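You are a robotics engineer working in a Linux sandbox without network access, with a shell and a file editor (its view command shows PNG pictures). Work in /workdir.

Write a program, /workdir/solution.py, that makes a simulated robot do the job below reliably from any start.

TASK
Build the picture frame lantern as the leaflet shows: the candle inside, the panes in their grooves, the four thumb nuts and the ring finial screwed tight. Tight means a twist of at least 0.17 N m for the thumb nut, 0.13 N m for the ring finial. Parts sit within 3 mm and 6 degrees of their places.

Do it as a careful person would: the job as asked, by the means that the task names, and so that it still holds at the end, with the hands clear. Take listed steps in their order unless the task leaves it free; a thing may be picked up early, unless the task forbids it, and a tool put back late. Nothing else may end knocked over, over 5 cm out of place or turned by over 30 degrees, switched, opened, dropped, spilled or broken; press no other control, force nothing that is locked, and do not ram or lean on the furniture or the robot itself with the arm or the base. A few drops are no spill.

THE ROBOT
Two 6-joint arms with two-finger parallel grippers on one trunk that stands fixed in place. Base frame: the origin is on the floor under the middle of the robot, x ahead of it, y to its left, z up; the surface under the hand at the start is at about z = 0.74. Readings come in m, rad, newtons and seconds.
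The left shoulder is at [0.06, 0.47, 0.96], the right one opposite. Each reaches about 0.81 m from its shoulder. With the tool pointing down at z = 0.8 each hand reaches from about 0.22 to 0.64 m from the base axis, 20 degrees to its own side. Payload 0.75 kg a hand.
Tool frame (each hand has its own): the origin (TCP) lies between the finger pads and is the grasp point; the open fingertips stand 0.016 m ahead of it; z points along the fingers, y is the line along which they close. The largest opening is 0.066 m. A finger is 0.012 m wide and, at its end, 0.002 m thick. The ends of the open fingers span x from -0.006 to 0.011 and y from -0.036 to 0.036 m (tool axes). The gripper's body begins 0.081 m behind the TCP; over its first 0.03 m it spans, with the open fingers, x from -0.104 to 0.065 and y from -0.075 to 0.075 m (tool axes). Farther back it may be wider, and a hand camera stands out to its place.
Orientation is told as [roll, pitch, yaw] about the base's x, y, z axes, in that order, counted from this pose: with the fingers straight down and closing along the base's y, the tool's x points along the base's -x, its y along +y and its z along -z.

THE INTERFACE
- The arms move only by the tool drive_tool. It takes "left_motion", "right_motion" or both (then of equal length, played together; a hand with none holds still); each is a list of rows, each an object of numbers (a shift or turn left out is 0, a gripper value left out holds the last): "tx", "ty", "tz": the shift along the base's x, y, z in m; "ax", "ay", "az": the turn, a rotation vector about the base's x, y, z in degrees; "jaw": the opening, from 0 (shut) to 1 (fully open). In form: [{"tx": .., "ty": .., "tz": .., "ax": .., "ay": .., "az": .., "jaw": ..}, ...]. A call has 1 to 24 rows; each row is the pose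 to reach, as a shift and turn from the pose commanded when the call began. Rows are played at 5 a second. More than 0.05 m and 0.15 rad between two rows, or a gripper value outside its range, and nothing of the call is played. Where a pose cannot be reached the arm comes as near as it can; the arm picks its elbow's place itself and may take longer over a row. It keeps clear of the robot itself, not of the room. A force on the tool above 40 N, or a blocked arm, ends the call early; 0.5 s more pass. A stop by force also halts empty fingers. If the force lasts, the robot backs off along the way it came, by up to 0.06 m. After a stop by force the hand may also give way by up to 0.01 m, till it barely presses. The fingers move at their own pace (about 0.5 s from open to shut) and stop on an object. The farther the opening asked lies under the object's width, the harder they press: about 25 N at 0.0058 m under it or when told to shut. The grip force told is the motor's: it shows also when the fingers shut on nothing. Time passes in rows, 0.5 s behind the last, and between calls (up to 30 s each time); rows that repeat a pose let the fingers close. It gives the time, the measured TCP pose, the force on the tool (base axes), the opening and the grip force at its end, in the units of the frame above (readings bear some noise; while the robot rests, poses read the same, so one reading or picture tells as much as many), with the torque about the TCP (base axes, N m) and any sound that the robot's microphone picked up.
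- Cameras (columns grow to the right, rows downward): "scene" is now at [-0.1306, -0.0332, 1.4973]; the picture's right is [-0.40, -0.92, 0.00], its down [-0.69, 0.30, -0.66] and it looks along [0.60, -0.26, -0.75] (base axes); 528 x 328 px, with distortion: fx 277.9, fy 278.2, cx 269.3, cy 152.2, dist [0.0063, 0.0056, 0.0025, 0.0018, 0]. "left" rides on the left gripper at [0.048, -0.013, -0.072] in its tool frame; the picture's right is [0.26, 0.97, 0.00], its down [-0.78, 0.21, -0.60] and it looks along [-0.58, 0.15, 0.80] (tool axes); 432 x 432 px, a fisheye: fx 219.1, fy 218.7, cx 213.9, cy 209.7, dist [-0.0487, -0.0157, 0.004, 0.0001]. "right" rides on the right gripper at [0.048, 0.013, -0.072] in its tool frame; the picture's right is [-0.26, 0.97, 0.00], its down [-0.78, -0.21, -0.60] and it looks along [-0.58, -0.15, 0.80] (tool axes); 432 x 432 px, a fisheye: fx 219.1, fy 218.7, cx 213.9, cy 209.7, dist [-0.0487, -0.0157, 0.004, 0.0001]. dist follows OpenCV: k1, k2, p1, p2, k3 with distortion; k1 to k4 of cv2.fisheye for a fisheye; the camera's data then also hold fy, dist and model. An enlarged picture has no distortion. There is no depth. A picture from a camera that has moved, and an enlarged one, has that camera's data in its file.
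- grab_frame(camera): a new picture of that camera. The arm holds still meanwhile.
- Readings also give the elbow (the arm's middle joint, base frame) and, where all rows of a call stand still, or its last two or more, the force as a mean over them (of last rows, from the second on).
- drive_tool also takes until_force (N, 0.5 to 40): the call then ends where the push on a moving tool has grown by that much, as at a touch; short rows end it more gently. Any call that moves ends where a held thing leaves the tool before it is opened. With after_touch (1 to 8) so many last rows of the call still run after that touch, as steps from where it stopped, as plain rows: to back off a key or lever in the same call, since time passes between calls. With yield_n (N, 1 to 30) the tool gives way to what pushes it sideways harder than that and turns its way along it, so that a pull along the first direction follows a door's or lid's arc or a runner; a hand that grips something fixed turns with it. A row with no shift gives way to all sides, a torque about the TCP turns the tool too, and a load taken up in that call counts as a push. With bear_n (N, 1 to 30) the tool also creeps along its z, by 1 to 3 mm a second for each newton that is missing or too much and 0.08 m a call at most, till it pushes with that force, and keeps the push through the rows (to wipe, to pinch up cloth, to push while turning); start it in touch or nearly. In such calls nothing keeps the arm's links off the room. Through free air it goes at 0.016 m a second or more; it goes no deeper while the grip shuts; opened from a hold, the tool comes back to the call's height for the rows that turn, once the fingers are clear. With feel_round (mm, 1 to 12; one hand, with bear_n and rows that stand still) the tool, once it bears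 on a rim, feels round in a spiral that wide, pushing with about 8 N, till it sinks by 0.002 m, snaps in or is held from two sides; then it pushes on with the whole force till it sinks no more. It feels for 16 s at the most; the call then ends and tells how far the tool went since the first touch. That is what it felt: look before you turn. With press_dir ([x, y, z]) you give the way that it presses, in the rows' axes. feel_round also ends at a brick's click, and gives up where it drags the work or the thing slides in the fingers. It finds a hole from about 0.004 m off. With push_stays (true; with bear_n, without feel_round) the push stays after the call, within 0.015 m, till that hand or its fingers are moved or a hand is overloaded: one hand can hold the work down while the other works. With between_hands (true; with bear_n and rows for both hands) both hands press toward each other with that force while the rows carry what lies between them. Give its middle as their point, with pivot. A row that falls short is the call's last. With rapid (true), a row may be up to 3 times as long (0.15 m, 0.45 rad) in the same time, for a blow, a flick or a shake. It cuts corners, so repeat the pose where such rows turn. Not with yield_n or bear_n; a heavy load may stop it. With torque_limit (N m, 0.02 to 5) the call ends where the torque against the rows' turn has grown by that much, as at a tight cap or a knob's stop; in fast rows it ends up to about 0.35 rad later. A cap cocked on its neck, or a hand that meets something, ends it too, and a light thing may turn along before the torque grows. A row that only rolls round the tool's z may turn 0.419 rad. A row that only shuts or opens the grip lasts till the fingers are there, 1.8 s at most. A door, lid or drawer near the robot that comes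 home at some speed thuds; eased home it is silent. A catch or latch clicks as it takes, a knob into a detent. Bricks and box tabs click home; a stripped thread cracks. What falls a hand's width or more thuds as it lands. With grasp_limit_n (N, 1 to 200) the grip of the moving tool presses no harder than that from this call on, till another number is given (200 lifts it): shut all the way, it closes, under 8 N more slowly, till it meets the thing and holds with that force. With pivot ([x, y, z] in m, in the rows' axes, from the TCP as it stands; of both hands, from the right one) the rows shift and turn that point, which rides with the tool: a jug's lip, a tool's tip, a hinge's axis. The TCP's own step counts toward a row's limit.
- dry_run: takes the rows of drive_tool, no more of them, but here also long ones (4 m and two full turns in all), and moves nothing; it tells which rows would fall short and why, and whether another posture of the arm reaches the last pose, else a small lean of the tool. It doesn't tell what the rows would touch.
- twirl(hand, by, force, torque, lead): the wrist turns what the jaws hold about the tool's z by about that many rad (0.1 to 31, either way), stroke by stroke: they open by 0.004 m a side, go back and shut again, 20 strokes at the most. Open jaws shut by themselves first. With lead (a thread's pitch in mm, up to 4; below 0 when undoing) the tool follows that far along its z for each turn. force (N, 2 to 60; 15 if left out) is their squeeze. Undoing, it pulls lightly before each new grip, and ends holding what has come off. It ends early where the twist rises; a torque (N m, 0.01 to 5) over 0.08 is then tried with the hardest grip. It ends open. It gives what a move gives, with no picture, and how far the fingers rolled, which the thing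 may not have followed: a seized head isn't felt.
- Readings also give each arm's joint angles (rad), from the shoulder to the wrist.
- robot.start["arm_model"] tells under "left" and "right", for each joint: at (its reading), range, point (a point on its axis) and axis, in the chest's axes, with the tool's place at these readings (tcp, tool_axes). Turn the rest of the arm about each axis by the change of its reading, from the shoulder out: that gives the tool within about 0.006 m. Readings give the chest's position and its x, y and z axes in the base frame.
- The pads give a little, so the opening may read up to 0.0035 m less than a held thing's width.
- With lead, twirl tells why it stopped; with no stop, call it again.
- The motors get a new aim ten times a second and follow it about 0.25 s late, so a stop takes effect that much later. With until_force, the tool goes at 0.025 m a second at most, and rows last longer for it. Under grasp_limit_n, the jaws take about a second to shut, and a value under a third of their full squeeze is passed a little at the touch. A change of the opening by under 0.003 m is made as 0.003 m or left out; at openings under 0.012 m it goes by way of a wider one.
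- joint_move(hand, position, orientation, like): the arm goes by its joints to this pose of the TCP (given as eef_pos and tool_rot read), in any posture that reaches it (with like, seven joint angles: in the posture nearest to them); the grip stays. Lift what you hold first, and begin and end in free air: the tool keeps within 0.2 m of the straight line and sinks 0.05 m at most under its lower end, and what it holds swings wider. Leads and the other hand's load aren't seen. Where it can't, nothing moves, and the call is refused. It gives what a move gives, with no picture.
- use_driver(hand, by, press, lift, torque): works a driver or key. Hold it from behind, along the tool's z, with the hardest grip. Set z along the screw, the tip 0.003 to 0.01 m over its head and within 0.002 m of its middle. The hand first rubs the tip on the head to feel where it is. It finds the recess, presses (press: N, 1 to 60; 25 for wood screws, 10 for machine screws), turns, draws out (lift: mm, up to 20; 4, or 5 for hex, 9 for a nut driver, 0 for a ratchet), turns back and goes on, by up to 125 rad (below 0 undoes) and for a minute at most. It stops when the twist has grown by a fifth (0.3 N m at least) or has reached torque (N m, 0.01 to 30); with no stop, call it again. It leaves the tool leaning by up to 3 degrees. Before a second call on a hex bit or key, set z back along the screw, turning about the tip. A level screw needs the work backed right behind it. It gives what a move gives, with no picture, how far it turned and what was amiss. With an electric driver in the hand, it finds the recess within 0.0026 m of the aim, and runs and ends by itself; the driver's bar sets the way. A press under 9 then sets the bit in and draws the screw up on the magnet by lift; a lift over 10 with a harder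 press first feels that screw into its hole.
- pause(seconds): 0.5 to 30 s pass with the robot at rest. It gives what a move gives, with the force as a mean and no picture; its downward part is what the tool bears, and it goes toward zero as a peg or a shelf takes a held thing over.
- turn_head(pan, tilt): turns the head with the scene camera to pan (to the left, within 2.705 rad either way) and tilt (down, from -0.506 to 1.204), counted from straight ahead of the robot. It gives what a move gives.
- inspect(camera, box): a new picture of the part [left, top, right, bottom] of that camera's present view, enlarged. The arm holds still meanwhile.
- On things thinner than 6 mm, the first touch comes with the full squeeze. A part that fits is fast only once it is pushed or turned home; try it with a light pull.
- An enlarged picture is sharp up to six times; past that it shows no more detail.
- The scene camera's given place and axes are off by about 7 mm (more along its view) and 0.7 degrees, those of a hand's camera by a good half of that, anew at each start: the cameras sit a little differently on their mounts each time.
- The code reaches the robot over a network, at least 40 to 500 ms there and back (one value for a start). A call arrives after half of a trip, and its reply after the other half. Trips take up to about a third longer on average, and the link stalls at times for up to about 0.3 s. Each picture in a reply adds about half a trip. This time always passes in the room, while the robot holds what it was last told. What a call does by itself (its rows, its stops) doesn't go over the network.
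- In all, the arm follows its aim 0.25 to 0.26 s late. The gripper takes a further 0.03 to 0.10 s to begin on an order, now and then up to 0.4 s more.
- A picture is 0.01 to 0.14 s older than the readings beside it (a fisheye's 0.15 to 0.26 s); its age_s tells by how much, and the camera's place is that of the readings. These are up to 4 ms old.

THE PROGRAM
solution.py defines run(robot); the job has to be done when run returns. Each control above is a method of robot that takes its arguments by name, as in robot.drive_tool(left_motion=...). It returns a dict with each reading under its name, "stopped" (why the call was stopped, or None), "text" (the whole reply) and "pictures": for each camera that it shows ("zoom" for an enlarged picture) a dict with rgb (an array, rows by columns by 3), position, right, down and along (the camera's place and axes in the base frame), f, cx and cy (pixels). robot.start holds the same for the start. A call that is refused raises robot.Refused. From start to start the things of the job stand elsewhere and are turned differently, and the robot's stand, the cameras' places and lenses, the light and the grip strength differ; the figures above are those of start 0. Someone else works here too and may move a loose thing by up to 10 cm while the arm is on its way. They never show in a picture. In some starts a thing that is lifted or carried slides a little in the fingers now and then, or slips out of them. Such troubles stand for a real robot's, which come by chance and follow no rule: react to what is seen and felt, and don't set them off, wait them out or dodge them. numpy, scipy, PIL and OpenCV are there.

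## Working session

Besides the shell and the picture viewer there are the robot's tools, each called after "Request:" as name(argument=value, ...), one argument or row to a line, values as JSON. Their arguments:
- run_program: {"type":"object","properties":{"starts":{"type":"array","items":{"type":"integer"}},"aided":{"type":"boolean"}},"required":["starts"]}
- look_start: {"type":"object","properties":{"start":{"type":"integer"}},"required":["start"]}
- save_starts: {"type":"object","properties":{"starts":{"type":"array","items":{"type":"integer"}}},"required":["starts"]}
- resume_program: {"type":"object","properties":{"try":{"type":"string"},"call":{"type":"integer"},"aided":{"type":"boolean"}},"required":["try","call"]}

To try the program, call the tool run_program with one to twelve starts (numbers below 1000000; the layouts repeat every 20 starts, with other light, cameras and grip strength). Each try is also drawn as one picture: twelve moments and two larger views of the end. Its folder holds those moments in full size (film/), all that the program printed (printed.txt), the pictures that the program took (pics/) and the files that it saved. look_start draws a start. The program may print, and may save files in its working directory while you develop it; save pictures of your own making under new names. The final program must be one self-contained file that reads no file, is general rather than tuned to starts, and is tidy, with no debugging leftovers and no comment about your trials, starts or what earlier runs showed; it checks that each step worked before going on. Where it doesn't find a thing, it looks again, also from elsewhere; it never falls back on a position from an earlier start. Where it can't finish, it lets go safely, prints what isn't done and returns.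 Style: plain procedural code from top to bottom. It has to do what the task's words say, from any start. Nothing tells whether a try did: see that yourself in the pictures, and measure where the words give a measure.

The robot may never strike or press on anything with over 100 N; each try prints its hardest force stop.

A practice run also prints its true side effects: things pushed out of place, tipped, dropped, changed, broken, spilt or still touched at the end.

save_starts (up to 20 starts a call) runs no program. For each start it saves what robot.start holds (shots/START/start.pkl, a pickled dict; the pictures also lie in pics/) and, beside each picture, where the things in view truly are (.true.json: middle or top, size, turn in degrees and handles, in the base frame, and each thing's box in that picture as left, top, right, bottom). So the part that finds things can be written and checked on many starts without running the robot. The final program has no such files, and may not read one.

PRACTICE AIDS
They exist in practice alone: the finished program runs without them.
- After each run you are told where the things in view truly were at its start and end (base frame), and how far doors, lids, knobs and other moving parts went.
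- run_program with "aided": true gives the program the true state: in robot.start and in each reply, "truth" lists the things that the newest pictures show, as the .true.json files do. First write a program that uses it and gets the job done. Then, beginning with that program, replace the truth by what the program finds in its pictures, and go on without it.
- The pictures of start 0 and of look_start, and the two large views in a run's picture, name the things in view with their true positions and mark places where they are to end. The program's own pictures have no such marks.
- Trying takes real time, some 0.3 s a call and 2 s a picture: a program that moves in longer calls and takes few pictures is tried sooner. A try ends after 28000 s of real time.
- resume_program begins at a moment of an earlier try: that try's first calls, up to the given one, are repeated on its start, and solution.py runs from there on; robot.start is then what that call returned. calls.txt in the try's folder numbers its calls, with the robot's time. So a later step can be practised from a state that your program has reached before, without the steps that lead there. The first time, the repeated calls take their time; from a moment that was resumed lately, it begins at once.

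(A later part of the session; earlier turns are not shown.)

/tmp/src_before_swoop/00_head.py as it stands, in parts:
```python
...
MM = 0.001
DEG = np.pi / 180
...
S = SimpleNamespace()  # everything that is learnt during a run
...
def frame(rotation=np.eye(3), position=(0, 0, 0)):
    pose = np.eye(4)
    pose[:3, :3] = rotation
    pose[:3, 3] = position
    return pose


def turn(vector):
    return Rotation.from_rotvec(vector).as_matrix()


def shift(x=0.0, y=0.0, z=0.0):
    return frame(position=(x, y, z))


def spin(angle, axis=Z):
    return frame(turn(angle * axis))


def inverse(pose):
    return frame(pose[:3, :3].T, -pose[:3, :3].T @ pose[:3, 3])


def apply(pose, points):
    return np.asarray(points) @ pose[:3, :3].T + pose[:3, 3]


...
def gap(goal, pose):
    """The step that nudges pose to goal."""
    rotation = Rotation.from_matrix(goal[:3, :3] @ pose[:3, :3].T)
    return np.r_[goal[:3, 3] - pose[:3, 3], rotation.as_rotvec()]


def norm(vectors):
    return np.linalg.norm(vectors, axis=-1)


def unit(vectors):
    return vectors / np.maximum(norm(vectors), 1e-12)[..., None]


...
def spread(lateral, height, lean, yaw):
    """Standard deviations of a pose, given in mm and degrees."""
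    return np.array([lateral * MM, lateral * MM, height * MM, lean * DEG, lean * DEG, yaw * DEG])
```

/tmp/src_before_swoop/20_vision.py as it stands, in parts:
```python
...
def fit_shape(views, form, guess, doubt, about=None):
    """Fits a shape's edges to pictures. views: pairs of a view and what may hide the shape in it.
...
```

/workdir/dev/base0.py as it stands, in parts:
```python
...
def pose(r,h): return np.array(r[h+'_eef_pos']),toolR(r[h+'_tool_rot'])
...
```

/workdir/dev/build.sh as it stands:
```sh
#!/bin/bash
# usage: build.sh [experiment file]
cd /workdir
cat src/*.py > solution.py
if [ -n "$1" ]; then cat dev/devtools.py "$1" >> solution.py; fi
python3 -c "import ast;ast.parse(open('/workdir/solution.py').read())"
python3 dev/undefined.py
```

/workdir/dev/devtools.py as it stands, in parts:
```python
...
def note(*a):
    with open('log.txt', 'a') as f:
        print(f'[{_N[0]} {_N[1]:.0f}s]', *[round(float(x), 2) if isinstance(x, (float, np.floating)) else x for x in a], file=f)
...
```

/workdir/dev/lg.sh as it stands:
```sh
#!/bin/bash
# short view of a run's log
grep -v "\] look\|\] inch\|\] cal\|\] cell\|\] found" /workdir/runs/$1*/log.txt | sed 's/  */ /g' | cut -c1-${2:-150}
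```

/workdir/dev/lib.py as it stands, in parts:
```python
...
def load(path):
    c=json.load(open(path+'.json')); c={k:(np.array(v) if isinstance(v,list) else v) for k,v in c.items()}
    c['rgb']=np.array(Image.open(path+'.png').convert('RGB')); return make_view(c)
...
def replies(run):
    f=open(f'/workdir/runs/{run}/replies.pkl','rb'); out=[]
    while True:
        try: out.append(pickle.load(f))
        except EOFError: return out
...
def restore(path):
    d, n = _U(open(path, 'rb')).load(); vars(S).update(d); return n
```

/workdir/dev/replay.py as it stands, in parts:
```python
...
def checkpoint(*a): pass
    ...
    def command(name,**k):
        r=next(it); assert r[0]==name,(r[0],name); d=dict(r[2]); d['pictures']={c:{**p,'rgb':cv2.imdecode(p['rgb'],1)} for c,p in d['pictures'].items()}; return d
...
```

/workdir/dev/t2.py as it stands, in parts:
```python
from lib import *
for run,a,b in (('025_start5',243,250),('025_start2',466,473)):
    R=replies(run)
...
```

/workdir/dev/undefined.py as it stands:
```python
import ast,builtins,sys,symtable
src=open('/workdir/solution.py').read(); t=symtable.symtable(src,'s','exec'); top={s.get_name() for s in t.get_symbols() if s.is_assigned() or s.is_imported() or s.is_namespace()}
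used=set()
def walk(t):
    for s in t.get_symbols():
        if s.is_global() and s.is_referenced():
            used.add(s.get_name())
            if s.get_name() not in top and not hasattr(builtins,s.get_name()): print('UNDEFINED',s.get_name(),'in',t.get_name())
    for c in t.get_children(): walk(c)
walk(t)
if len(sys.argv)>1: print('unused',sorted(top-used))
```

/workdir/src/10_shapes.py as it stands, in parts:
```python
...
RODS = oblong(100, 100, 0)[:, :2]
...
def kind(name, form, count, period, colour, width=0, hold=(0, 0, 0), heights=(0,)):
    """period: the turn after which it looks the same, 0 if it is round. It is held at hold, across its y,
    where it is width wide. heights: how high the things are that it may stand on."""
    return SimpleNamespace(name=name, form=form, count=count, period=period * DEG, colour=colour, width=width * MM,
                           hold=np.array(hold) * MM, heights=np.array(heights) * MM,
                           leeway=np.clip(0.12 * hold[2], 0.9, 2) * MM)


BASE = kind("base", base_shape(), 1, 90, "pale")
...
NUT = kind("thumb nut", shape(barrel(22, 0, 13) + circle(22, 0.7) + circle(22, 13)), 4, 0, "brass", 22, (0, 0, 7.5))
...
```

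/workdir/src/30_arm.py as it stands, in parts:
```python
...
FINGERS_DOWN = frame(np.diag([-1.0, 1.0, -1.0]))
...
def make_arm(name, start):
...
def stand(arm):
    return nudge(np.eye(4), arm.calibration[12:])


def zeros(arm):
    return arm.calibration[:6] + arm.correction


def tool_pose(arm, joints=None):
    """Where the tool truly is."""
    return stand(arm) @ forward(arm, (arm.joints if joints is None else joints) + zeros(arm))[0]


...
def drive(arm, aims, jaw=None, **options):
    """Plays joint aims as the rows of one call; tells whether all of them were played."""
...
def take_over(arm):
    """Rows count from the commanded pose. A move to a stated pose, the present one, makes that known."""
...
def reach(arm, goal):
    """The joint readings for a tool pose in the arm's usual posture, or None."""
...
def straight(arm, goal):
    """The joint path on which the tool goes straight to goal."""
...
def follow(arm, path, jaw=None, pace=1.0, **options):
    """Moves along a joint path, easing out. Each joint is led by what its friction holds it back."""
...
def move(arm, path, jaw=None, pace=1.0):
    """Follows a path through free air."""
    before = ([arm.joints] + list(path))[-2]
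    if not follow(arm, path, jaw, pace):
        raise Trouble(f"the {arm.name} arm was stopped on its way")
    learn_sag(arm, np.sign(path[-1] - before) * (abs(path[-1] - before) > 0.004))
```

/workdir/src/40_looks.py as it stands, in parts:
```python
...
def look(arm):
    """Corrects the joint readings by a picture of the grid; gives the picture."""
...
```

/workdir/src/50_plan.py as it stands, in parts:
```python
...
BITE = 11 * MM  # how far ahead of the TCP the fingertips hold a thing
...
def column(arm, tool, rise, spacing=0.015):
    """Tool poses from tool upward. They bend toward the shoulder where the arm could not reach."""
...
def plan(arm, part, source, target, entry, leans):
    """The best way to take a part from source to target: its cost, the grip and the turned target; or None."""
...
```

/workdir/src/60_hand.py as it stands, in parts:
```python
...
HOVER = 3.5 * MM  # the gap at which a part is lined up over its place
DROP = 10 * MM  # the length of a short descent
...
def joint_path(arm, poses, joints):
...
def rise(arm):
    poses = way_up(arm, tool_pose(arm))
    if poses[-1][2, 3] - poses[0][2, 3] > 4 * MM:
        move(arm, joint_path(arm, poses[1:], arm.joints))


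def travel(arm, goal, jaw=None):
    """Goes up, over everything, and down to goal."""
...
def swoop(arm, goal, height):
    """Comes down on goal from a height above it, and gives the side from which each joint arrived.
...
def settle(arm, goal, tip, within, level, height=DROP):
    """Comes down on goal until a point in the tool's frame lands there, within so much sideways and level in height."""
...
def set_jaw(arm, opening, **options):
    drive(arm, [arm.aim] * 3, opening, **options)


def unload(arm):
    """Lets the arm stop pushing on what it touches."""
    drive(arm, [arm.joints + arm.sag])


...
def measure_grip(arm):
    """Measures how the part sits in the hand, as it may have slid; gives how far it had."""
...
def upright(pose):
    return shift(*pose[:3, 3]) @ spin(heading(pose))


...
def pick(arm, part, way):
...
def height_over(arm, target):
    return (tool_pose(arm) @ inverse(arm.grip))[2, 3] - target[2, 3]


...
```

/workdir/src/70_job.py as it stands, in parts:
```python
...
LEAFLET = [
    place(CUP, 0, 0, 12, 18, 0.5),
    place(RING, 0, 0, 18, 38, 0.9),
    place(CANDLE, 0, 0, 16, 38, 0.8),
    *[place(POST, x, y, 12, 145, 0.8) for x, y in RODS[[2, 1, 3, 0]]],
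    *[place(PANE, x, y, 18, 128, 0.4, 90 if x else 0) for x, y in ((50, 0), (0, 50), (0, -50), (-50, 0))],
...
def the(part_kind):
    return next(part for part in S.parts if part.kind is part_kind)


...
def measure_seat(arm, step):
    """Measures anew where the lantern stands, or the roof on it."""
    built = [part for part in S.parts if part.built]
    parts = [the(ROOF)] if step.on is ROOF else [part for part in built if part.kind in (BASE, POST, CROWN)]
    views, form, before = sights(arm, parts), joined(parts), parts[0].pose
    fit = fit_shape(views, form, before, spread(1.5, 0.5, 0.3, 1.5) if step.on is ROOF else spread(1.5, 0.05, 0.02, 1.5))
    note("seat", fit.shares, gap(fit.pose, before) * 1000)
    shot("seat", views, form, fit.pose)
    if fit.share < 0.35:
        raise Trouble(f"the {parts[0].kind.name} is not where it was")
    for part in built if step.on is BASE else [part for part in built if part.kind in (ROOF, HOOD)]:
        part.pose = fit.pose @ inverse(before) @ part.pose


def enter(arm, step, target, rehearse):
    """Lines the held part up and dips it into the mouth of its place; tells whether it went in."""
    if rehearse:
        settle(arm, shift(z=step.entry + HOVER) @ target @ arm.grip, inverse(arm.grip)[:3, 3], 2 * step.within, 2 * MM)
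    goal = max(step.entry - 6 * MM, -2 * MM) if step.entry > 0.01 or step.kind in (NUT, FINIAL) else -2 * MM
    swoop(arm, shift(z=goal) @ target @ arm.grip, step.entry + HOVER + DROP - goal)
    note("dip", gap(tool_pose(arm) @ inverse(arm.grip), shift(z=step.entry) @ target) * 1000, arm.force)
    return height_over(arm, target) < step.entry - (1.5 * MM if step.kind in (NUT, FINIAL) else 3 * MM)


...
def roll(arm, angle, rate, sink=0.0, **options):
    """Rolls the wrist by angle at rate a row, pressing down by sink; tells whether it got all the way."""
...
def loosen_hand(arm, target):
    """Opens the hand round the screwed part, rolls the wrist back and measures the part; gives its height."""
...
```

View /tmp/a.png

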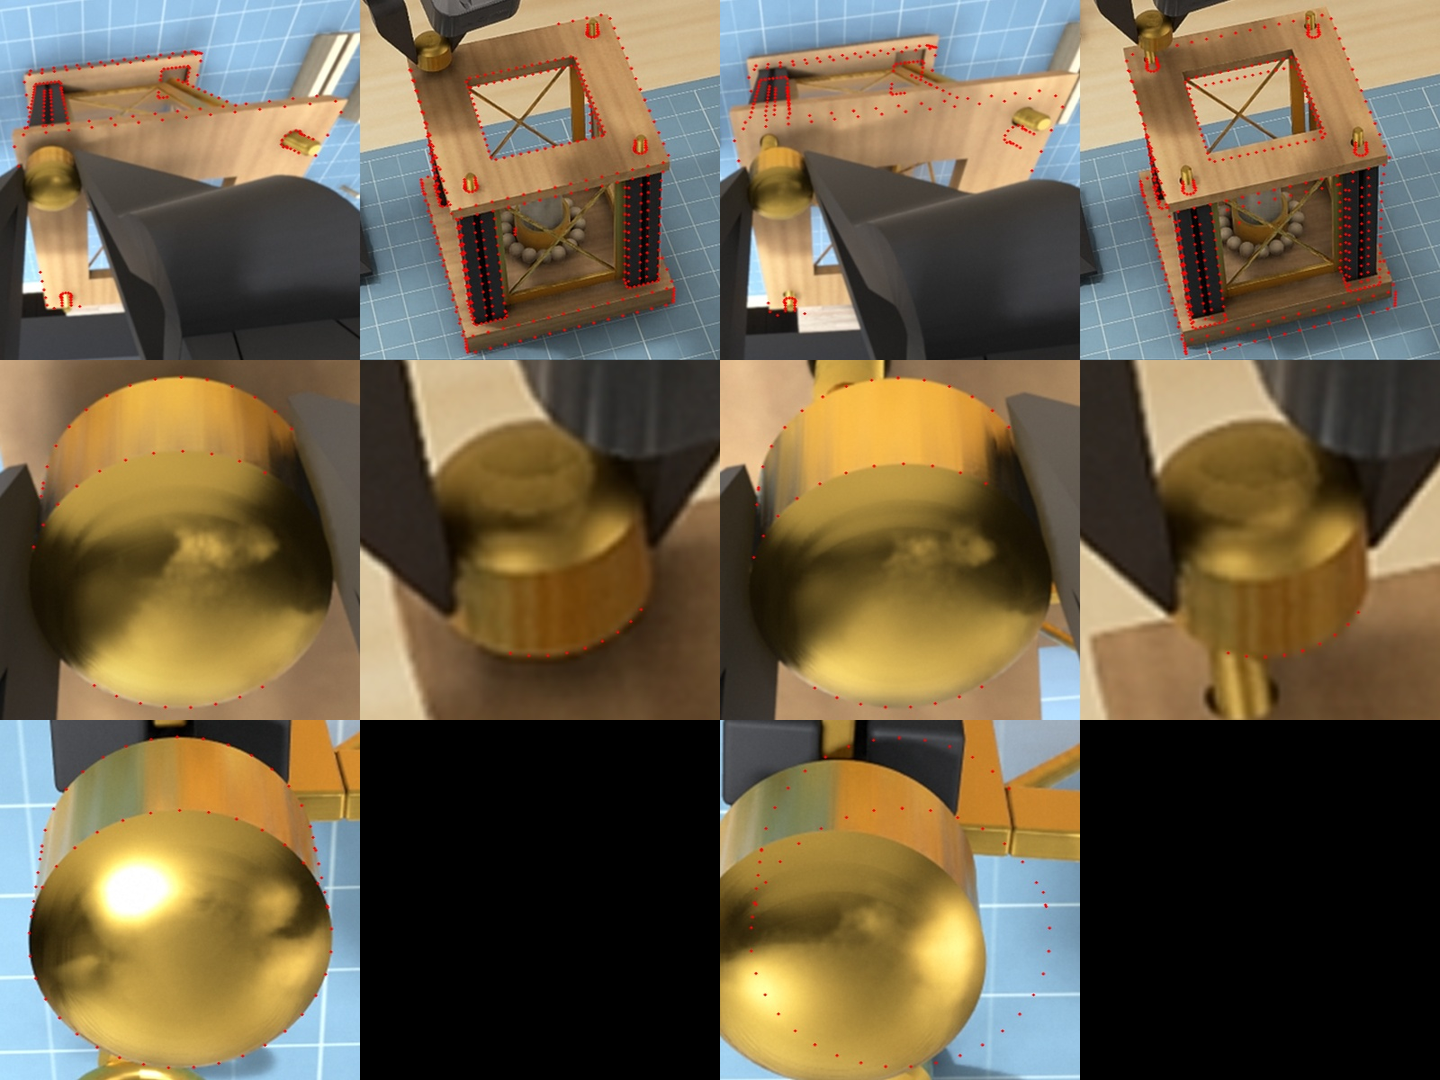

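```bash
cd /workdir; head -c 700 shots/0/pics/*scene*.true.json; echo; ls runs/025_start4/cp_* | tail -4; cd dev; python3 - <<'E'
from lib import *
restore('/workdir/runs/025_start4/cp_0516_step12.pkl') if os.path.exists('/workdir/runs/025_start4/cp_0516_step12.pkl') else restore(sorted(glob.glob('/workdir/runs/025_start4/cp_*step12.pkl'))[0])
a=S.arms[1]; print(a.pivots, stand(a), S.grid, the(BASE).pose, S.mat)
R=replies('025_start4'); print(R[400][2].keys())
E
```

```text
{"time_s": 0.0, "things": [{"name": "candle cup", "centre": [0.353, 0.108, 0.759], "size": [0.036, 0.036, 0.026], "yaw": -90.0, "tilt": 0, "foot_top_z": [0.746, 0.772], "box": [151, 209, 166, 225]}, {"name": "beaded ring", "centre": [0.383, 0.008, 0.761], "size": [0.059, 0.059, 0.01], "yaw": -90.0, "tilt": 0, "foot_top_z": [0.756, 0.766], "box": [180, 189, 199, 206]}, {"name": "unlit candle", "centre": [0.353, 0.188, 0.776], "size": [0.028, 0.028, 0.06], "yaw": -90.0, "tilt": 0, "foot_top_z": [0.746, 0.806], "box": [117, 216, 136, 234]}, {"name": "grooved post", "centre": [0.368, -0.297, 0.804], "size": [0.02, 0.02, 0.116], "yaw": -90.0, "tilt": 0, "foot_top_z": [0.746, 0.862], "box": [279, 
runs/025_start4/cp_0427_hover.pkl
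runs/025_start4/cp_0446_step11.pkl
runs/025_start4/cp_0500_hover.pkl
runs/025_start4/cp_0516_step12.pkl
[[ 0.06 -0.47  0.91]
 [ 0.06 -0.47  0.96]
 [ 0.01 -0.49  1.26]
 [ 0.2  -0.42  1.26]
 [ 0.29 -0.38  1.25]
 [ 0.29 -0.38  1.15]] [[ 1.   -0.    0.   -0.01]
 [ 0.    1.    0.    0.  ]
 [-0.   -0.    1.    0.  ]
 [ 0.    0.    0.    1.  ]] [[ 1.   -0.01  0.   -0.  ]
 [ 0.01  1.    0.   -0.  ]
 [ 0.    0.    1.    0.75]
 [ 0.    0.    0.    1.  ]] [[ 1.   -0.01  0.    0.45]
 [ 0.01  1.    0.   -0.14]
 [-0.   -0.    1.    0.75]
 [ 0.    0.    0.    1.  ]] [[ 0.22  0.26  0.75]
 [ 0.24 -0.54  0.75]
 [ 0.57 -0.54  0.75]
 [ 0.56  0.26  0.75]]
dict_keys(['stopped', 'text', '1.75 times; it has an f, cx and cy of its own', 'pictures'])
```

```bash
cd /workdir; python3 - <<'E'
p='/workdir/src/70_job.py'; s=open(p).read()
s=s.replace('''def enter(arm, step, target, rehearse):''','''def slide_lantern(goal):
    """Slides the lantern over the mat to goal, holding it by the top of a rod."""
    base, ways = the(BASE), []
    for arm in S.arms:
        for at in RODS:
            for yaw in np.arange(0, 360, 45) * DEG:
                for lean in np.array([0, 20, 35]) * DEG:
                    grip = shift(*at * MM, 143 * MM) @ spin(yaw) @ spin(lean, Y) @ shift(z=BITE) @ FINGERS_DOWN
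                    ends = [pose @ grip for pose in (base.pose, goal)]
                    joints = [reach(arm, shift(z=0.02) @ tool) for tool in ends]
                    if all(j is not None and j[2] > 0.7 and abs(j[5]) < 2 for j in joints):
                        leading = unit(apply(base.pose, [*at * MM, 0]) - base.pose[:3, 3]) @ unit(goal[:3, 3] - base.pose[:3, 3])
                        ways.append((lean / (10 * DEG) + leading + 0.3 * abs(joints[0][5]), arm, grip))
    _, arm, grip = min(ways, key=lambda way: way[0])
    travel(arm, shift(z=0.02) @ base.pose @ grip, 0.03)
    look(arm)
    measure_seat(arm, LEAFLET[0])
    settle(arm, base.pose @ grip, BITE * Z, 1.2 * MM, 1.2 * MM, 0.02)
    set_jaw(arm, 0)
    grip = inverse(base.pose) @ tool_pose(arm)
    note("slide", arm.name, grip[:3, 3] * 1000, arm.opening * 1000)
    follow(arm, straight(arm, shift(z=MM) @ goal @ grip), pace=0.25)
    note("slid", gap(tool_pose(arm), goal @ grip) * 1000, arm.force, arm.opening * 1000)
    unload(arm)
    change = upright(tool_pose(arm) @ inverse(grip)) @ inverse(base.pose)
    change[2, 3] = 0
    for part in S.parts:
        part.pose = change @ part.pose if part.built else part.pose
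    set_jaw(arm, 0.03)
    rise(arm)
    measure_seat(arm, LEAFLET[0])


def enter(arm, step, target, rehearse):''')
s=s.replace('''    note("seat", fit.shares''','''    if fit.share < 0.5:
        fit = max(fit, fit_shape(views, form, before, spread(6, 0.05, 0.02, 4)), key=lambda fit: fit.share)
    note("seat", fit.shares''')
open(p,'w').write(s)
E
cat > dev/e5.py <<'E'
def truth():
    r=command('grab_frame',camera='scene')
    t=r.get('truth') or []
    t=t['things'] if isinstance(t,dict) else t
    note('TRUTH',[(x['name'][-5:],x['centre'],x['yaw'],x['tilt']) for x in t if x['centre'][2]>0.87])
def run(robot):
    S.robot=robot; restore('/workdir/runs/025_start4/cp_0516_step12.pkl'); arm=S.builder
    base=the(BASE); truth()
    slide_lantern(shift(*0.028*unit((arm.pivots[1]-base.pose[:3,3])*[1,1,0]))@base.pose); truth()
    step=LEAFLET[12]
    part=min((p for p in S.parts if p.kind is NUT),key=lambda p:norm(p.pose[:3,3]-base.pose[:3,3]))
    target=base.pose@step.pose
    way=plan(arm,part,part.pose,target,step.entry,(0,)); note('cost',way.cost)
    pick(arm,part,way)
    way.target=way.target@spin(reach(arm,way.target@way.grip)[5]+2.6); twist=inverse(target)@way.target
    travel(arm,column(arm,way.target@arm.grip,step.entry+0.008)[-1])
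    checkpoint('hover')
    for off in (2.2,1.7,1.3,1.0,0.7,0.4,0,0):
        measure_grip(arm); measure_seat(arm,step); target=base.pose@step.pose@twist
        aim=shift(0.7*off*MM,-0.7*off*MM)@target
        settle(arm,shift(z=step.entry+HOVER)@aim@arm.grip,inverse(arm.grip)[:3,3],0.7*MM,2*MM)
        swoop(arm,shift(z=step.entry-2*MM)@aim@arm.grip,HOVER+DROP+2*MM)
        g=lambda t:note(t,off,gap(tool_pose(arm)@inverse(arm.grip),shift(z=step.entry)@target)[:3]*1000,arm.force)
        g('DIP')
        if height_over(arm,target)>step.entry-1.2*MM:
            roll(arm,1.5,0.3,2.5*MM); g('ROLLED')
        if height_over(arm,target)<step.entry-1.2*MM: break
        move(arm,joint_path(arm,column(arm,tool_pose(arm),0.008)[1:],arm.joints),pace=0.6)
        roll(arm,-1.5,0.3); take_over(arm)
    truth(); S.x=(part,target); part.built=True; checkpoint('engaged')
E
dev/build.sh dev/e5.py
```

```text
(no output)
```

Request:
resume_program(
  try="025_start4",
  call=516,
  aided=true,
)

```text
start 4: the program crashed; ended at 781 s after 15 calls; force stops 0; side effects: none; picture: runs/026_start4/film.png
truly, at the start (base frame, m): candle cup middle [0.353, 0.108, 0.759], turned -90.0 degrees; beaded ring middle [0.383, 0.008, 0.761], turned -90.0 degrees; unlit candle middle [0.353, 0.188, 0.776], turned -90.0 degrees; grooved post middle [0.368, -0.297, 0.804], turned -90.0 degrees; framed pane middle [0.488, -0.316, 0.8], turned 0.0 degrees; grooved post middle [0.368, -0.357, 0.804], turned -90.0 degrees; framed pane middle [0.488, -0.371, 0.8], turned 0.0 degrees; grooved post middle [0.368, -0.417, 0.804], turned -90.0 degrees; framed pane middle [0.488, -0.426, 0.8], turned 0.0 degrees; grooved post middle [0.368, -0.477, 0.804], turned -90.0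 degrees; framed pane middle [0.488, -0.481, 0.8], turned 0.0 degrees; lantern crown plate middle [0.478, 0.158, 0.762], turned -90.0 degrees; lantern roof middle [0.498, 0.008, 0.781], turned -90.0 degrees; round hood middle [0.288, 0.008, 0.752], turned -90.0 degrees; thumb nut middle [0.283, -0.297, 0.754], turned -90.0 degrees; thumb nut middle [0.283, -0.357, 0.754], turned -90.0 degrees
truly, at the end (base frame, m): candle cup middle [0.467, -0.163, 0.771], turned -102.0 degrees; beaded ring middle [0.465, -0.163, 0.769], turned -92.0 degrees; unlit candle middle [0.466, -0.162, 0.792], turned -103.0 degrees; grooved post middle [0.526, -0.126, 0.816], turned -104.0 degrees; framed pane middle [0.514, -0.174, 0.818], turned 77.0 degrees; grooved post middle [0.503, -0.223, 0.816], turned -103.0 degrees; framed pane middle [0.478, -0.114, 0.818], turned -13.0 degrees; grooved post middle [0.429, -0.103, 0.816], turned -101.0 degrees; framed pane middle [0.455, -0.211, 0.818], turned -13.0 degrees; grooved post middle [0.406, -0.2, 0.816], turned -103.0 degrees; framed pane middle [0.417, -0.151, 0.818], turned -104.0 degrees; lantern crown plate middle [0.466, -0.163, 0.878], turned 167.0 degrees; lantern roof middle [0.498, 0.008, 0.781], turned -90.0 degrees; round hood middle [0.288, 0.008, 0.752], turned -90.0 degrees; thumb nut middle [0.283, -0.297, 0.754], turned -90.0 degrees; thumb nut middle [0.283, -0.357, 0.754], turned -90.0 degrees
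Traceback (most recent call last):
  File "solution.py", line 1584, in run
    slide_lantern(shift(*0.028*unit((arm.pivots[1]-base.pose[:3,3])*[1,1,0]))@base.pose); truth()
    ~~~~~~~~~~~~~^^^^^^^^^^^^^^^^^^^^^^^^^^^^^^^^^^^^^^^^^^^^^^^^^^^^^^^^^^^^^^^^^^^^^^^
  File "solution.py", line 1422, in slide_lantern
    measure_seat(arm, LEAFLET[0])
    ~~~~~~~~~~~~^^^^^^^^^^^^^^^^^
  File "solution.py", line 1387, in measure_seat
    raise Trouble(f"the {parts[0].kind.name} is not where it was")
<run_path>.Trouble: the base is not where it was
```

```bash
cd /workdir; dev/lg.sh 026 200
```

```text
[517 0s] TRUTH [('plate', [0.455, -0.145, 0.878], -180.0, 0)]
[521 767s] seat [0.57 0.62] [ 0.69 0.53 0.03 -0.29 0.11 4.54]
[522 770s] settle 0 [-1.67 -0.14 -1.12 0.48 1.18 -6.32] [ -1.29 -21.49 -6.11 -0.58 1.07 -2.07]
[523 772s] settle 1 [ 0.02 1.53 1.88 5.1 -3.27 -5.89] [ -0.37 -23.37 -6.94 1.15 0.22 3.19]
[524 774s] settle 2 [ 0.55 0.77 0.4 1.24 -0.12 0.65] [ -0.19 -21.71 -11.33 1.8 1.89 2.81]
[525 775s] slide right [ 49.43 -50.73 153.45] 5.0
[526 777s] slid [ 10.77 -6.01 8.91 7.27 -29.72 -17.51] [8.8 3. 1.8] 5.0
[531 781s] seat [0.17 0.16] [ 7.74 1.84 -0. 0.01 -0. -162.13]
```

```bash
cd /workdir; python3 - <<'E'
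p='/workdir/src/70_job.py'; s=open(p).read()
s=s.replace("(lean / (10 * DEG) + leading + 0.3","(lean / (10 * DEG) - 10 * leading + 0.3")
s=s.replace('''    follow(arm, straight(arm, shift(z=MM) @ goal @ grip), pace=0.25)
''','''    follow(arm, straight(arm, shift(z=7 * MM) @ tool_pose(arm)), pace=0.3)
    note("lifted", gap(tool_pose(arm), base.pose @ grip) * 1000, arm.force, arm.opening * 1000)
    follow(arm, straight(arm, shift(z=7 * MM) @ goal @ grip), pace=0.25)
''')
s=s.replace('''arm.force, arm.opening * 1000)
    unload(arm)
    change''','''arm.force, arm.opening * 1000)
    follow(arm, straight(arm, shift(z=(goal @ grip)[2, 3] - tool_pose(arm)[2, 3]) @ tool_pose(arm)), pace=0.3)
    unload(arm)
    change''')
open(p,'w').write(s)
E
dev/build.sh dev/e5.py
```

```text
(no output)
```

Request:
resume_program(
  try="025_start4",
  call=516,
  aided=true,
)

```text
start 4: the program ran to its end; ended at 816 s after 39 calls; force stops 0; side effects: ln nut0 is still touched; picture: runs/027_start4/film.png
truly, at the start (base frame, m): candle cup middle [0.353, 0.108, 0.759], turned -90.0 degrees; beaded ring middle [0.383, 0.008, 0.761], turned -90.0 degrees; unlit candle middle [0.353, 0.188, 0.776], turned -90.0 degrees; grooved post middle [0.368, -0.297, 0.804], turned -90.0 degrees; framed pane middle [0.488, -0.316, 0.8], turned 0.0 degrees; grooved post middle [0.368, -0.357, 0.804], turned -90.0 degrees; framed pane middle [0.488, -0.371, 0.8], turned 0.0 degrees; grooved post middle [0.368, -0.417, 0.804], turned -90.0 degrees; framed pane middle [0.488, -0.426, 0.8], turned 0.0 degrees; grooved post middle [0.368, -0.477, 0.804], turned -90.0 degrees; framed pane middle [0.488, -0.481, 0.8], turned 0.0 degrees; lantern crown plate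 middle [0.478, 0.158, 0.762], turned -90.0 degrees; lantern roof middle [0.498, 0.008, 0.781], turned -90.0 degrees; round hood middle [0.288, 0.008, 0.752], turned -90.0 degrees; thumb nut middle [0.283, -0.297, 0.754], turned -90.0 degrees; thumb nut middle [0.283, -0.357, 0.754], turned -90.0 degrees
truly, at the end (base frame, m): candle cup middle [0.432, -0.167, 0.771], turned -88.0 degrees; beaded ring middle [0.431, -0.167, 0.769], turned -79.0 degrees; unlit candle middle [0.432, -0.167, 0.792], turned -90.0 degrees; grooved post middle [0.481, -0.118, 0.816], turned -91.0 degrees; framed pane middle [0.481, -0.168, 0.818], turned 90.0 degrees; grooved post middle [0.481, -0.218, 0.816], turned -91.0 degrees; framed pane middle [0.431, -0.118, 0.818], turned 0.0 degrees; grooved post middle [0.381, -0.118, 0.816], turned -88.0 degrees; framed pane middle [0.432, -0.217, 0.818], turned 0.0 degrees; grooved post middle [0.381, -0.218, 0.816], turned -90.0 degrees; framed pane middle [0.381, -0.168, 0.818], turned -90.0 degrees; lantern crown plate middle [0.431, -0.167, 0.878], turned 180.0 degrees; lantern roof middle [0.498, 0.008, 0.781], turned -90.0 degrees; round hood middle [0.288, 0.008, 0.752], turned -90.0 degrees; thumb nut middle [0.481, -0.118, 0.897], turned 104.0 degrees; thumb nut middle [0.283, -0.357, 0.754], turned -90.0 degrees
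```

```bash
cd /workdir; dev/lg.sh 027 200 | grep -v "fit thumb\|take_over"
```

```text
[517 0s] TRUTH [('plate', [0.455, -0.145, 0.878], -180.0, 0)]
[521 767s] seat [0.57 0.61] [ 0.73 0.32 0.03 -0.19 0.2 0.62]
[522 770s] settle 0 [ -0.39 0.57 0.1 2.23 0.39 -14.1 ] [ -1.58 -20.52 -6.19 0.15 -0.92 4.61]
[523 771s] slide right [-50.31 -50.32 153.7 ] 5.0
[524 773s] lifted [-1.86 -1.23 0.89 -7.59 8.36 -0.19] [ 2.3 0.7 -7.2] 5.0
[525 775s] slid [ 0.13 -2.11 2.64 -6.27 7.81 -5.03] [ 4. 4.4 -6.5] 5.0
[531 780s] seat [0.59 0.59] [ 0.55 1.65 0.01 -0.13 0.11 7.54]
[532 780s] TRUTH [('plate', [0.432, -0.167, 0.878], 180.0, 0)]
[532 780s] cost 0.37
[537 788s] settle 0 [-0.83 0.27 0.23 -2.93 4.42 1.03] [ -0.12 -16.92 -8.92 0.63 7.83 5.01]
[538 791s] settle 0 [-0.01 -0.02 -0.08 0.72 -0.36 1.04] [ -0.3 -16.94 -8.5 1.1 6.95 3.73]
[539 792s] closed thumb nut 20.5 33.0
[541 792s] grip [ 0.03 0.1 0.08 -0.22 -4.72 -1.29]
[550 807s] seat [0.62 0.57] [-0.09 0.1 -0.02 -0.15 0.2 0.99]
[551 810s] settle 0 [-0.03 2.17 2.43 9.25 -9.17 3.65] [ 1.39 -11.53 -13.08 1.83 -4.21 3.02]
[552 812s] settle 1 [ 1.04 -1.59 5.11 3.31 -2.22 -4.87] [ -1.13 -17.63 -15.13 2.55 1.21 3.59]
[553 814s] settle 2 [-0.67 -0.58 2.52 -4. 0.48 3.79] [ -0.43 -19.11 -17.89 0.77 9.19 1.96]
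[554 816s] DIP 2.2 [ 0.07 -0.35 -3.15] [1.1 1.2 1.1]
[555 816s] TRUTH [('plate', [0.431, -0.167, 0.878], 180.0, 0), ('b nut', [0.481, -0.118, 0.897], 104.0, 0)]
```

```bash
cd /workdir/dev; cat > t3.py <<'E'
from lib import *
def loadall(p):
    f=open(p,'rb'); o=[]
    while True:
        try: o.append(pickle.load(f))
        except EOFError: return o
st=pickle.load(open('/workdir/shots/0/start.pkl','rb')); arms={n:make_arm(n,st) for n in('left','right')}
print(arms['right'].at, arms['right'].axes, arms['right'].pivots*1000, arms['right'].end)
def feats(arm,q):
    rot=turn(arm.axes*(q-arm.at)[:,None]); pose=np.eye(4); P=[];A=[]
    for r,p,a in zip(rot,arm.pivots,arm.axes):
        P.append(apply(pose,p)); A.append(pose[:3,:3]@a); pose=pose@frame(r,p-r@p)
    tool=pose@arm.end; pts=[P[2],P[3],P[4],apply(tool,-0.1*Z)]; first=[1,2,3,5]
    F=np.zeros((6,4))
    for j in range(6):
        for k,p in enumerate(pts):
            if j<=first[k]: F[j,k]=np.cross(p-P[j],Z)@A[j]
    return F
np.set_printoptions(precision=1)
for run in ('024_start3','025_start1','025_start2','025_start4','025_start5'):
    D=[d for d in loadall(f'/workdir/runs/{run}/sag.pkl')]
    for n in ('right','left'):
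        E=[d for d in D if d[0]==n]; W=np.array([d[2] for d in E]); Yv=np.array([d[3] for d in E])*1000; F=np.array([feats(arms[n],d[4]) for d in E])
        s=f'{run} {n} {len(E)}'
        for j in range(6):
            m=W[:,j]!=0
            cols=[W[m,j],np.ones(m.sum())]+([F[m,j,3]] if j in(1,2,3,4) else [])
            A=np.array(cols).T; w=np.ones(m.sum())
            for _ in range(10):
                c=np.linalg.lstsq(A*w[:,None],Yv[m,j]*w,rcond=None)[0]; r=Yv[m,j]-A@c; w=1/np.sqrt(1+(r/3)**2)
            s+=f' | {c} {1.48*np.median(abs(r)):.1f}'
        print(s.replace('  ',' '))
E
python3 t3.py
```

```text
[ 0.48 -0.16  1.66  0.    1.66  0.48] [[ 0.    0.    1.  ]
 [-0.46  0.89  0.  ]
 [-0.46  0.89  0.  ]
 [ 0.88  0.46  0.07]
 [-0.46  0.89  0.  ]
 [-0.02 -0.01 -1.  ]] [[  60.  -470.   911.9]
 [  60.  -470.   959.9]
 [  70.8 -464.4 1265.5]
 [ 247.8 -372.3 1279.3]
 [ 336.3 -326.2 1286.2]
 [ 334.4 -327.  1181.4]] [[-1.   -0.   -0.02  0.33]
 [-0.    1.   -0.01 -0.33]
 [ 0.02 -0.01 -1.    1.09]
 [ 0.    0.    0.    1.  ]]
024_start3 right 89 | [4.5 0.9] 1.6 | [10.9 1.1 37.9] 3.2 | [ 9. -6.1 18.9] 3.6 | [ 3.3  0.7 101.9] 2.6 | [ 1.9  0.7 174.9] 4.4 | [6.6 0.7] 4.1
024_start3 left 25 | [5. 0.2] 1.4 | [ 7.3 -0.6 31.1] 3.4 | [ 7.1 -3.6 19.3] 3.7 | [ 5.4 1.3 77.3] 3.1 | [ 1.2 -0.5 72.4] 3.3 | [5.2 0.2] 4.1
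025_start1 right 107 | [5.9 0.6] 1.0 | [11.1 -0.8 38.2] 2.7 | [ 6.9 -1.8 32.6] 3.2 | [ 1.7  0.2 100.6] 2.5 | [ 1.1 0.5 39.3] 3.1 | [4.2 0. ] 3.1
025_start1 left 37 | [3.8 0.7] 1.0 | [ 8.1 -0.2 32.9] 1.5 | [ 8.5 -5. 19.2] 3.4 | [ 0.9  0.2 127.7] 2.2 | [ 2.4  0. -31.7] 4.2 | [ 4.9 -0.4] 2.3
025_start2 right 135 | [6.1 0.2] 1.7 | [11.3 -0.9 37.9] 3.7 | [ 5.8 1.3 40.4] 4.0 | [ 2.7 -0. 86.2] 2.9 | [ 0.2 -0.6 33.4] 3.5 | [ 6. -0.] 3.3
025_start2 left 35 | [5.2 0.3] 1.4 | [ 9.1 1.7 40.1] 3.4 | [ 8.7 -15.7 -14.5] 3.7 | [ 1.3  0.6 104.9] 2.7 | [ 2.4  1.4 -23.2] 3.7 | [4.9 1.2] 4.0
025_start4 right 127 | [4.2 0.4] 1.7 | [10.9 -3.4 31.7] 3.6 | [ 7.7 -3.6 29.7] 3.7 | [ 2.5  0.1 115.6] 2.8 | [ 2.4 1.8 13.1] 3.2 | [5.8 0.1] 3.7
025_start4 left 37 | [6.7 0.1] 1.7 | [ 7.1 -1.7 23.9] 2.2 | [ 7.5 -12.7 -5.4] 4.0 | [ 1.7 1.4 57.3] 2.5 | [ 0.5 1.6 55. ] 3.2 | [5. 0.3] 1.9
025_start5 right 120 | [5.4 1.2] 1.9 | [ 9.7 3.2 47.5] 3.4 | [ 7.8 -4.7 15.1] 5.7 | [ 2.9 -0.2 77.8] 2.5 | [ 1.1 -1.8 177.5] 5.1 | [4.3 0.5] 2.8
025_start5 left 30 | [6.6 1.3] 2.4 | [ 7.4 3.4 41.2] 1.7 | [ 7.6 -8.7 4. ] 3.5 | [ 2.3 -1.3 118. ] 2.0 | [ 1.8  0.8 130.8] 2.6 | [4.8 1.2] 2.4
```

```bash
cd /workdir/dev; cat > t4.py <<'E'
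exec(open('t3.py').read().split("for run in")[0].replace("print(arms","0 and print(arms"))
rows=[]
for run in ('024_start3','025_start1','025_start2','025_start4','025_start5'):
    log=open(f'/workdir/runs/{run}/log.txt').read(); sw={int(x) for x in re.findall(r'\[(\d+) \d+s\] settle',log)}
    rows+=[(run,d,d[1] in sw) for d in loadall(f'/workdir/runs/{run}/sag.pkl') if d[0]=='right']
for swoop_ in (True,False):
  E=[r[1] for r in rows if r[2]==swoop_]
  W=np.array([d[2] for d in E]); Yv=np.array([d[3] for d in E])*1000; F=np.array([feats(arms['right'],d[4]) for d in E])
  for j in range(6):
    m=W[:,j]!=0; s=f'{swoop_} j{j} n={m.sum()} +{(W[m,j]>0).sum()}'
    for ks in ([],[3],[0,1,3] if j==1 else [1,3] if j==2 else [2,3]):
        A=np.array([W[m,j],np.ones(m.sum())]+[F[m,j,k] for k in ks]).T; w=np.ones(m.sum())
        for _ in range(10):
            c=np.linalg.lstsq(A*w[:,None],Yv[m,j]*w,rcond=1e-6)[0]; r=Yv[m,j]-A@c; w=1/np.sqrt(1+(r/3)**2)
        s+=f' | {c} {1.48*np.median(abs(r)):.1f} {r.std():.1f}'
    print(s.replace('  ',' '))
E
python3 t4.py
```

```text
True j0 n=255 +255 | [3. 3.] 1.8 1.9 | [3. 3. 0.] 1.8 1.9 | [3. 3. 0. 0.] 1.8 1.9
True j1 n=255 +224 | [ 14. -20.4] 2.9 3.5 | [ 13.2 -12.  17.2] 2.7 3.2 | [ 13.3 -12.8 -6.1 38. -12.3] 2.8 3.2
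True j2 n=255 +255 | [-1.5 -1.5] 4.5 6.0 | [ 3.5 3.5 39.9] 4.0 5.6 | [ 3.8  3.8 88.5 -15.5] 4.1 5.6
True j3 n=255 +0 | [ 1.3 -1.3] 2.9 3.1 | [ 1.3 -1.3 83.9] 2.8 3.0 | [   0.9   -0.9 -28337.1   79.1] 2.8 3.0
True j4 n=255 +0 | [ 0.5 -0.5] 3.9 4.6 | [ 0.5 -0.5 1.9] 3.9 4.6 | [ 0.5 -0.5 0.  1.9] 3.9 4.6
True j5 n=255 +235 | [5.2 0.3] 3.6 3.6 | [  4.9   0.6 60481.3] 3.8 3.6 | [  4.9   0.6   0. 60481.3] 3.8 3.6
False j0 n=68 +27 | [5. 0.3] 1.8 2.3 | [5. 0.3 0. ] 1.8 2.3 | [5. 0.3 0. 0. ] 1.8 2.3
False j1 n=286 +130 | [ 11.7 -17.3] 6.4 7.8 | [10.5 8.9 58.7] 3.8 4.7 | [ 11.5 -8.3 57.9 29.6 -23.5] 3.3 4.5
False j2 n=320 +158 | [ 7.7 -10.8] 4.1 6.4 | [ 7.5 -4.4 22.1] 4.0 6.4 | [ 7.5 -4.5 -1.8 23.1] 4.0 6.4
False j3 n=66 +30 | [3.2 0.2] 3.6 3.4 | [ 2.  0.4 115.2] 2.1 2.6 | [   2.   -4.3 142307.3  142.6] 2.1 2.6
False j4 n=320 +175 | [ 1.4 -0. ] 4.0 4.8 | [ 1.3 0.2 52.1] 4.3 4.8 | [ 1.3 0.2 0. 52.1] 4.3 4.8
False j5 n=120 +51 | [5.5 0.6] 3.2 3.7 | [  5.6   0.6 -2449.1] 3.2 3.7 | [  5.6   0.6   0. -2449.1] 3.2 3.7
```

```bash
cd /workdir; tail -3 runs/027_start4/calls.txt | cut -c1-150; ls runs/027_start4/cp*; cat > dev/e6.py <<'E'
def truth():
    r=command('grab_frame',camera='scene')
    t=r.get('truth') or []
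    t=t['things'] if isinstance(t,dict) else t
    note('TRUTH',[(x['name'][-5:],x['centre'],x['yaw'],x['tilt']) for x in t if x['centre'][2]>0.87])
def run(robot):
    S.robot=robot; restore('/workdir/runs/027_start4/cp_0555_engaged.pkl'); arm=S.builder
    part,target=S.x; grip = shift(*part.kind.hold) @ shift(z=BITE + MM) @ FINGERS_DOWN; height=0.01
    set_jaw(arm,0,grasp_limit_n=6)
    for number in range(10):
        span = min(5.5, 2.9 - arm.joints[5])
        roll(arm, span, 0.4, 1.0 * MM)
        before, height = height, loosen_hand(arm, target); truth()
        if before-height<0.2*MM and height<1*MM: break
        miss=gap(part.pose@grip,tool_pose(arm))[:3]; note('miss',miss*1000)
        if norm(miss[:2])>0.9*MM or abs(miss[2])>1.5*MM: settle(arm, part.pose @ grip, BITE * Z, 0.8 * MM, 1.5 * MM)
        set_jaw(arm,0)
        arm.held, arm.grip = part, inverse(part.pose) @ tool_pose(arm)
    settle(arm, part.pose @ grip, BITE * Z, 0.6 * MM, 1.0 * MM)
    checkpoint('tighten')
    set_jaw(arm,0,grasp_limit_n=200)
    for k in range(30):
        drive(arm,[arm.aim+np.eye(6)[5]*0.01,arm.aim+np.eye(6)[5]*0.02,arm.aim+np.eye(6)[5]*0.02])
        note('T',k,arm.joints[5]*1000,(arm.aim-arm.joints)*1000,arm.torque,arm.force,arm.opening*1000)
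        if k%5==4: truth()
E
dev/build.sh dev/e6.py
```

```text
553 813.5 s drive_tool
554 815.6 s drive_tool
555 815.7 s grab_frame
runs/027_start4/cp_0545_hover.pkl
runs/027_start4/cp_0555_engaged.pkl
```

Request:
resume_program(
  try="027_start4",
  call=555,
  aided=true,
)

```text
start 4: the program ran to its end; ended at 957 s after 95 calls; force stops 0; side effects: ln nut0 is still touched; picture: runs/028_start4/film.png
truly, at the start (base frame, m): candle cup middle [0.353, 0.108, 0.759], turned -90.0 degrees; beaded ring middle [0.383, 0.008, 0.761], turned -90.0 degrees; unlit candle middle [0.353, 0.188, 0.776], turned -90.0 degrees; grooved post middle [0.368, -0.297, 0.804], turned -90.0 degrees; framed pane middle [0.488, -0.316, 0.8], turned 0.0 degrees; grooved post middle [0.368, -0.357, 0.804], turned -90.0 degrees; framed pane middle [0.488, -0.371, 0.8], turned 0.0 degrees; grooved post middle [0.368, -0.417, 0.804], turned -90.0 degrees; framed pane middle [0.488, -0.426, 0.8], turned 0.0 degrees; grooved post middle [0.368, -0.477, 0.804], turned -90.0 degrees; framed pane middle [0.488, -0.481, 0.8], turned 0.0 degrees; lantern crown plate middle [0.478, 0.158, 0.762], turned -90.0 degrees; lantern roof middle [0.498, 0.008, 0.781], turned -90.0 degrees; round hood middle [0.288, 0.008, 0.752], turned -90.0 degrees; thumb nut middle [0.283, -0.297, 0.754], turned -90.0 degrees; thumb nut middle [0.283, -0.357, 0.754], turned -90.0 degrees
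truly, at the end (base frame, m): candle cup middle [0.431, -0.168, 0.771], turned -89.0 degrees; beaded ring middle [0.431, -0.168, 0.769], turned -80.0 degrees; unlit candle middle [0.431, -0.168, 0.792], turned -91.0 degrees; grooved post middle [0.481, -0.12, 0.816], turned -92.0 degrees; framed pane middle [0.48, -0.169, 0.818], turned 89.0 degrees; grooved post middle [0.479, -0.22, 0.816], turned -92.0 degrees; framed pane middle [0.432, -0.118, 0.818], turned -1.0 degrees; grooved post middle [0.381, -0.118, 0.816], turned -90.0 degrees; framed pane middle [0.43, -0.218, 0.818], turned -1.0 degrees; grooved post middle [0.379, -0.217, 0.816], turned -91.0 degrees; framed pane middle [0.38, -0.168, 0.818], turned -92.0 degrees; lantern crown plate middle [0.43, -0.168, 0.878], turned 179.0 degrees; lantern roof middle [0.498, 0.008, 0.781], turned -90.0 degrees; round hood middle [0.288, 0.008, 0.752], turned -90.0 degrees; thumb nut middle [0.481, -0.12, 0.89], turned 96.0 degrees; thumb nut middle [0.283, -0.357, 0.754], turned -90.0 degrees
```

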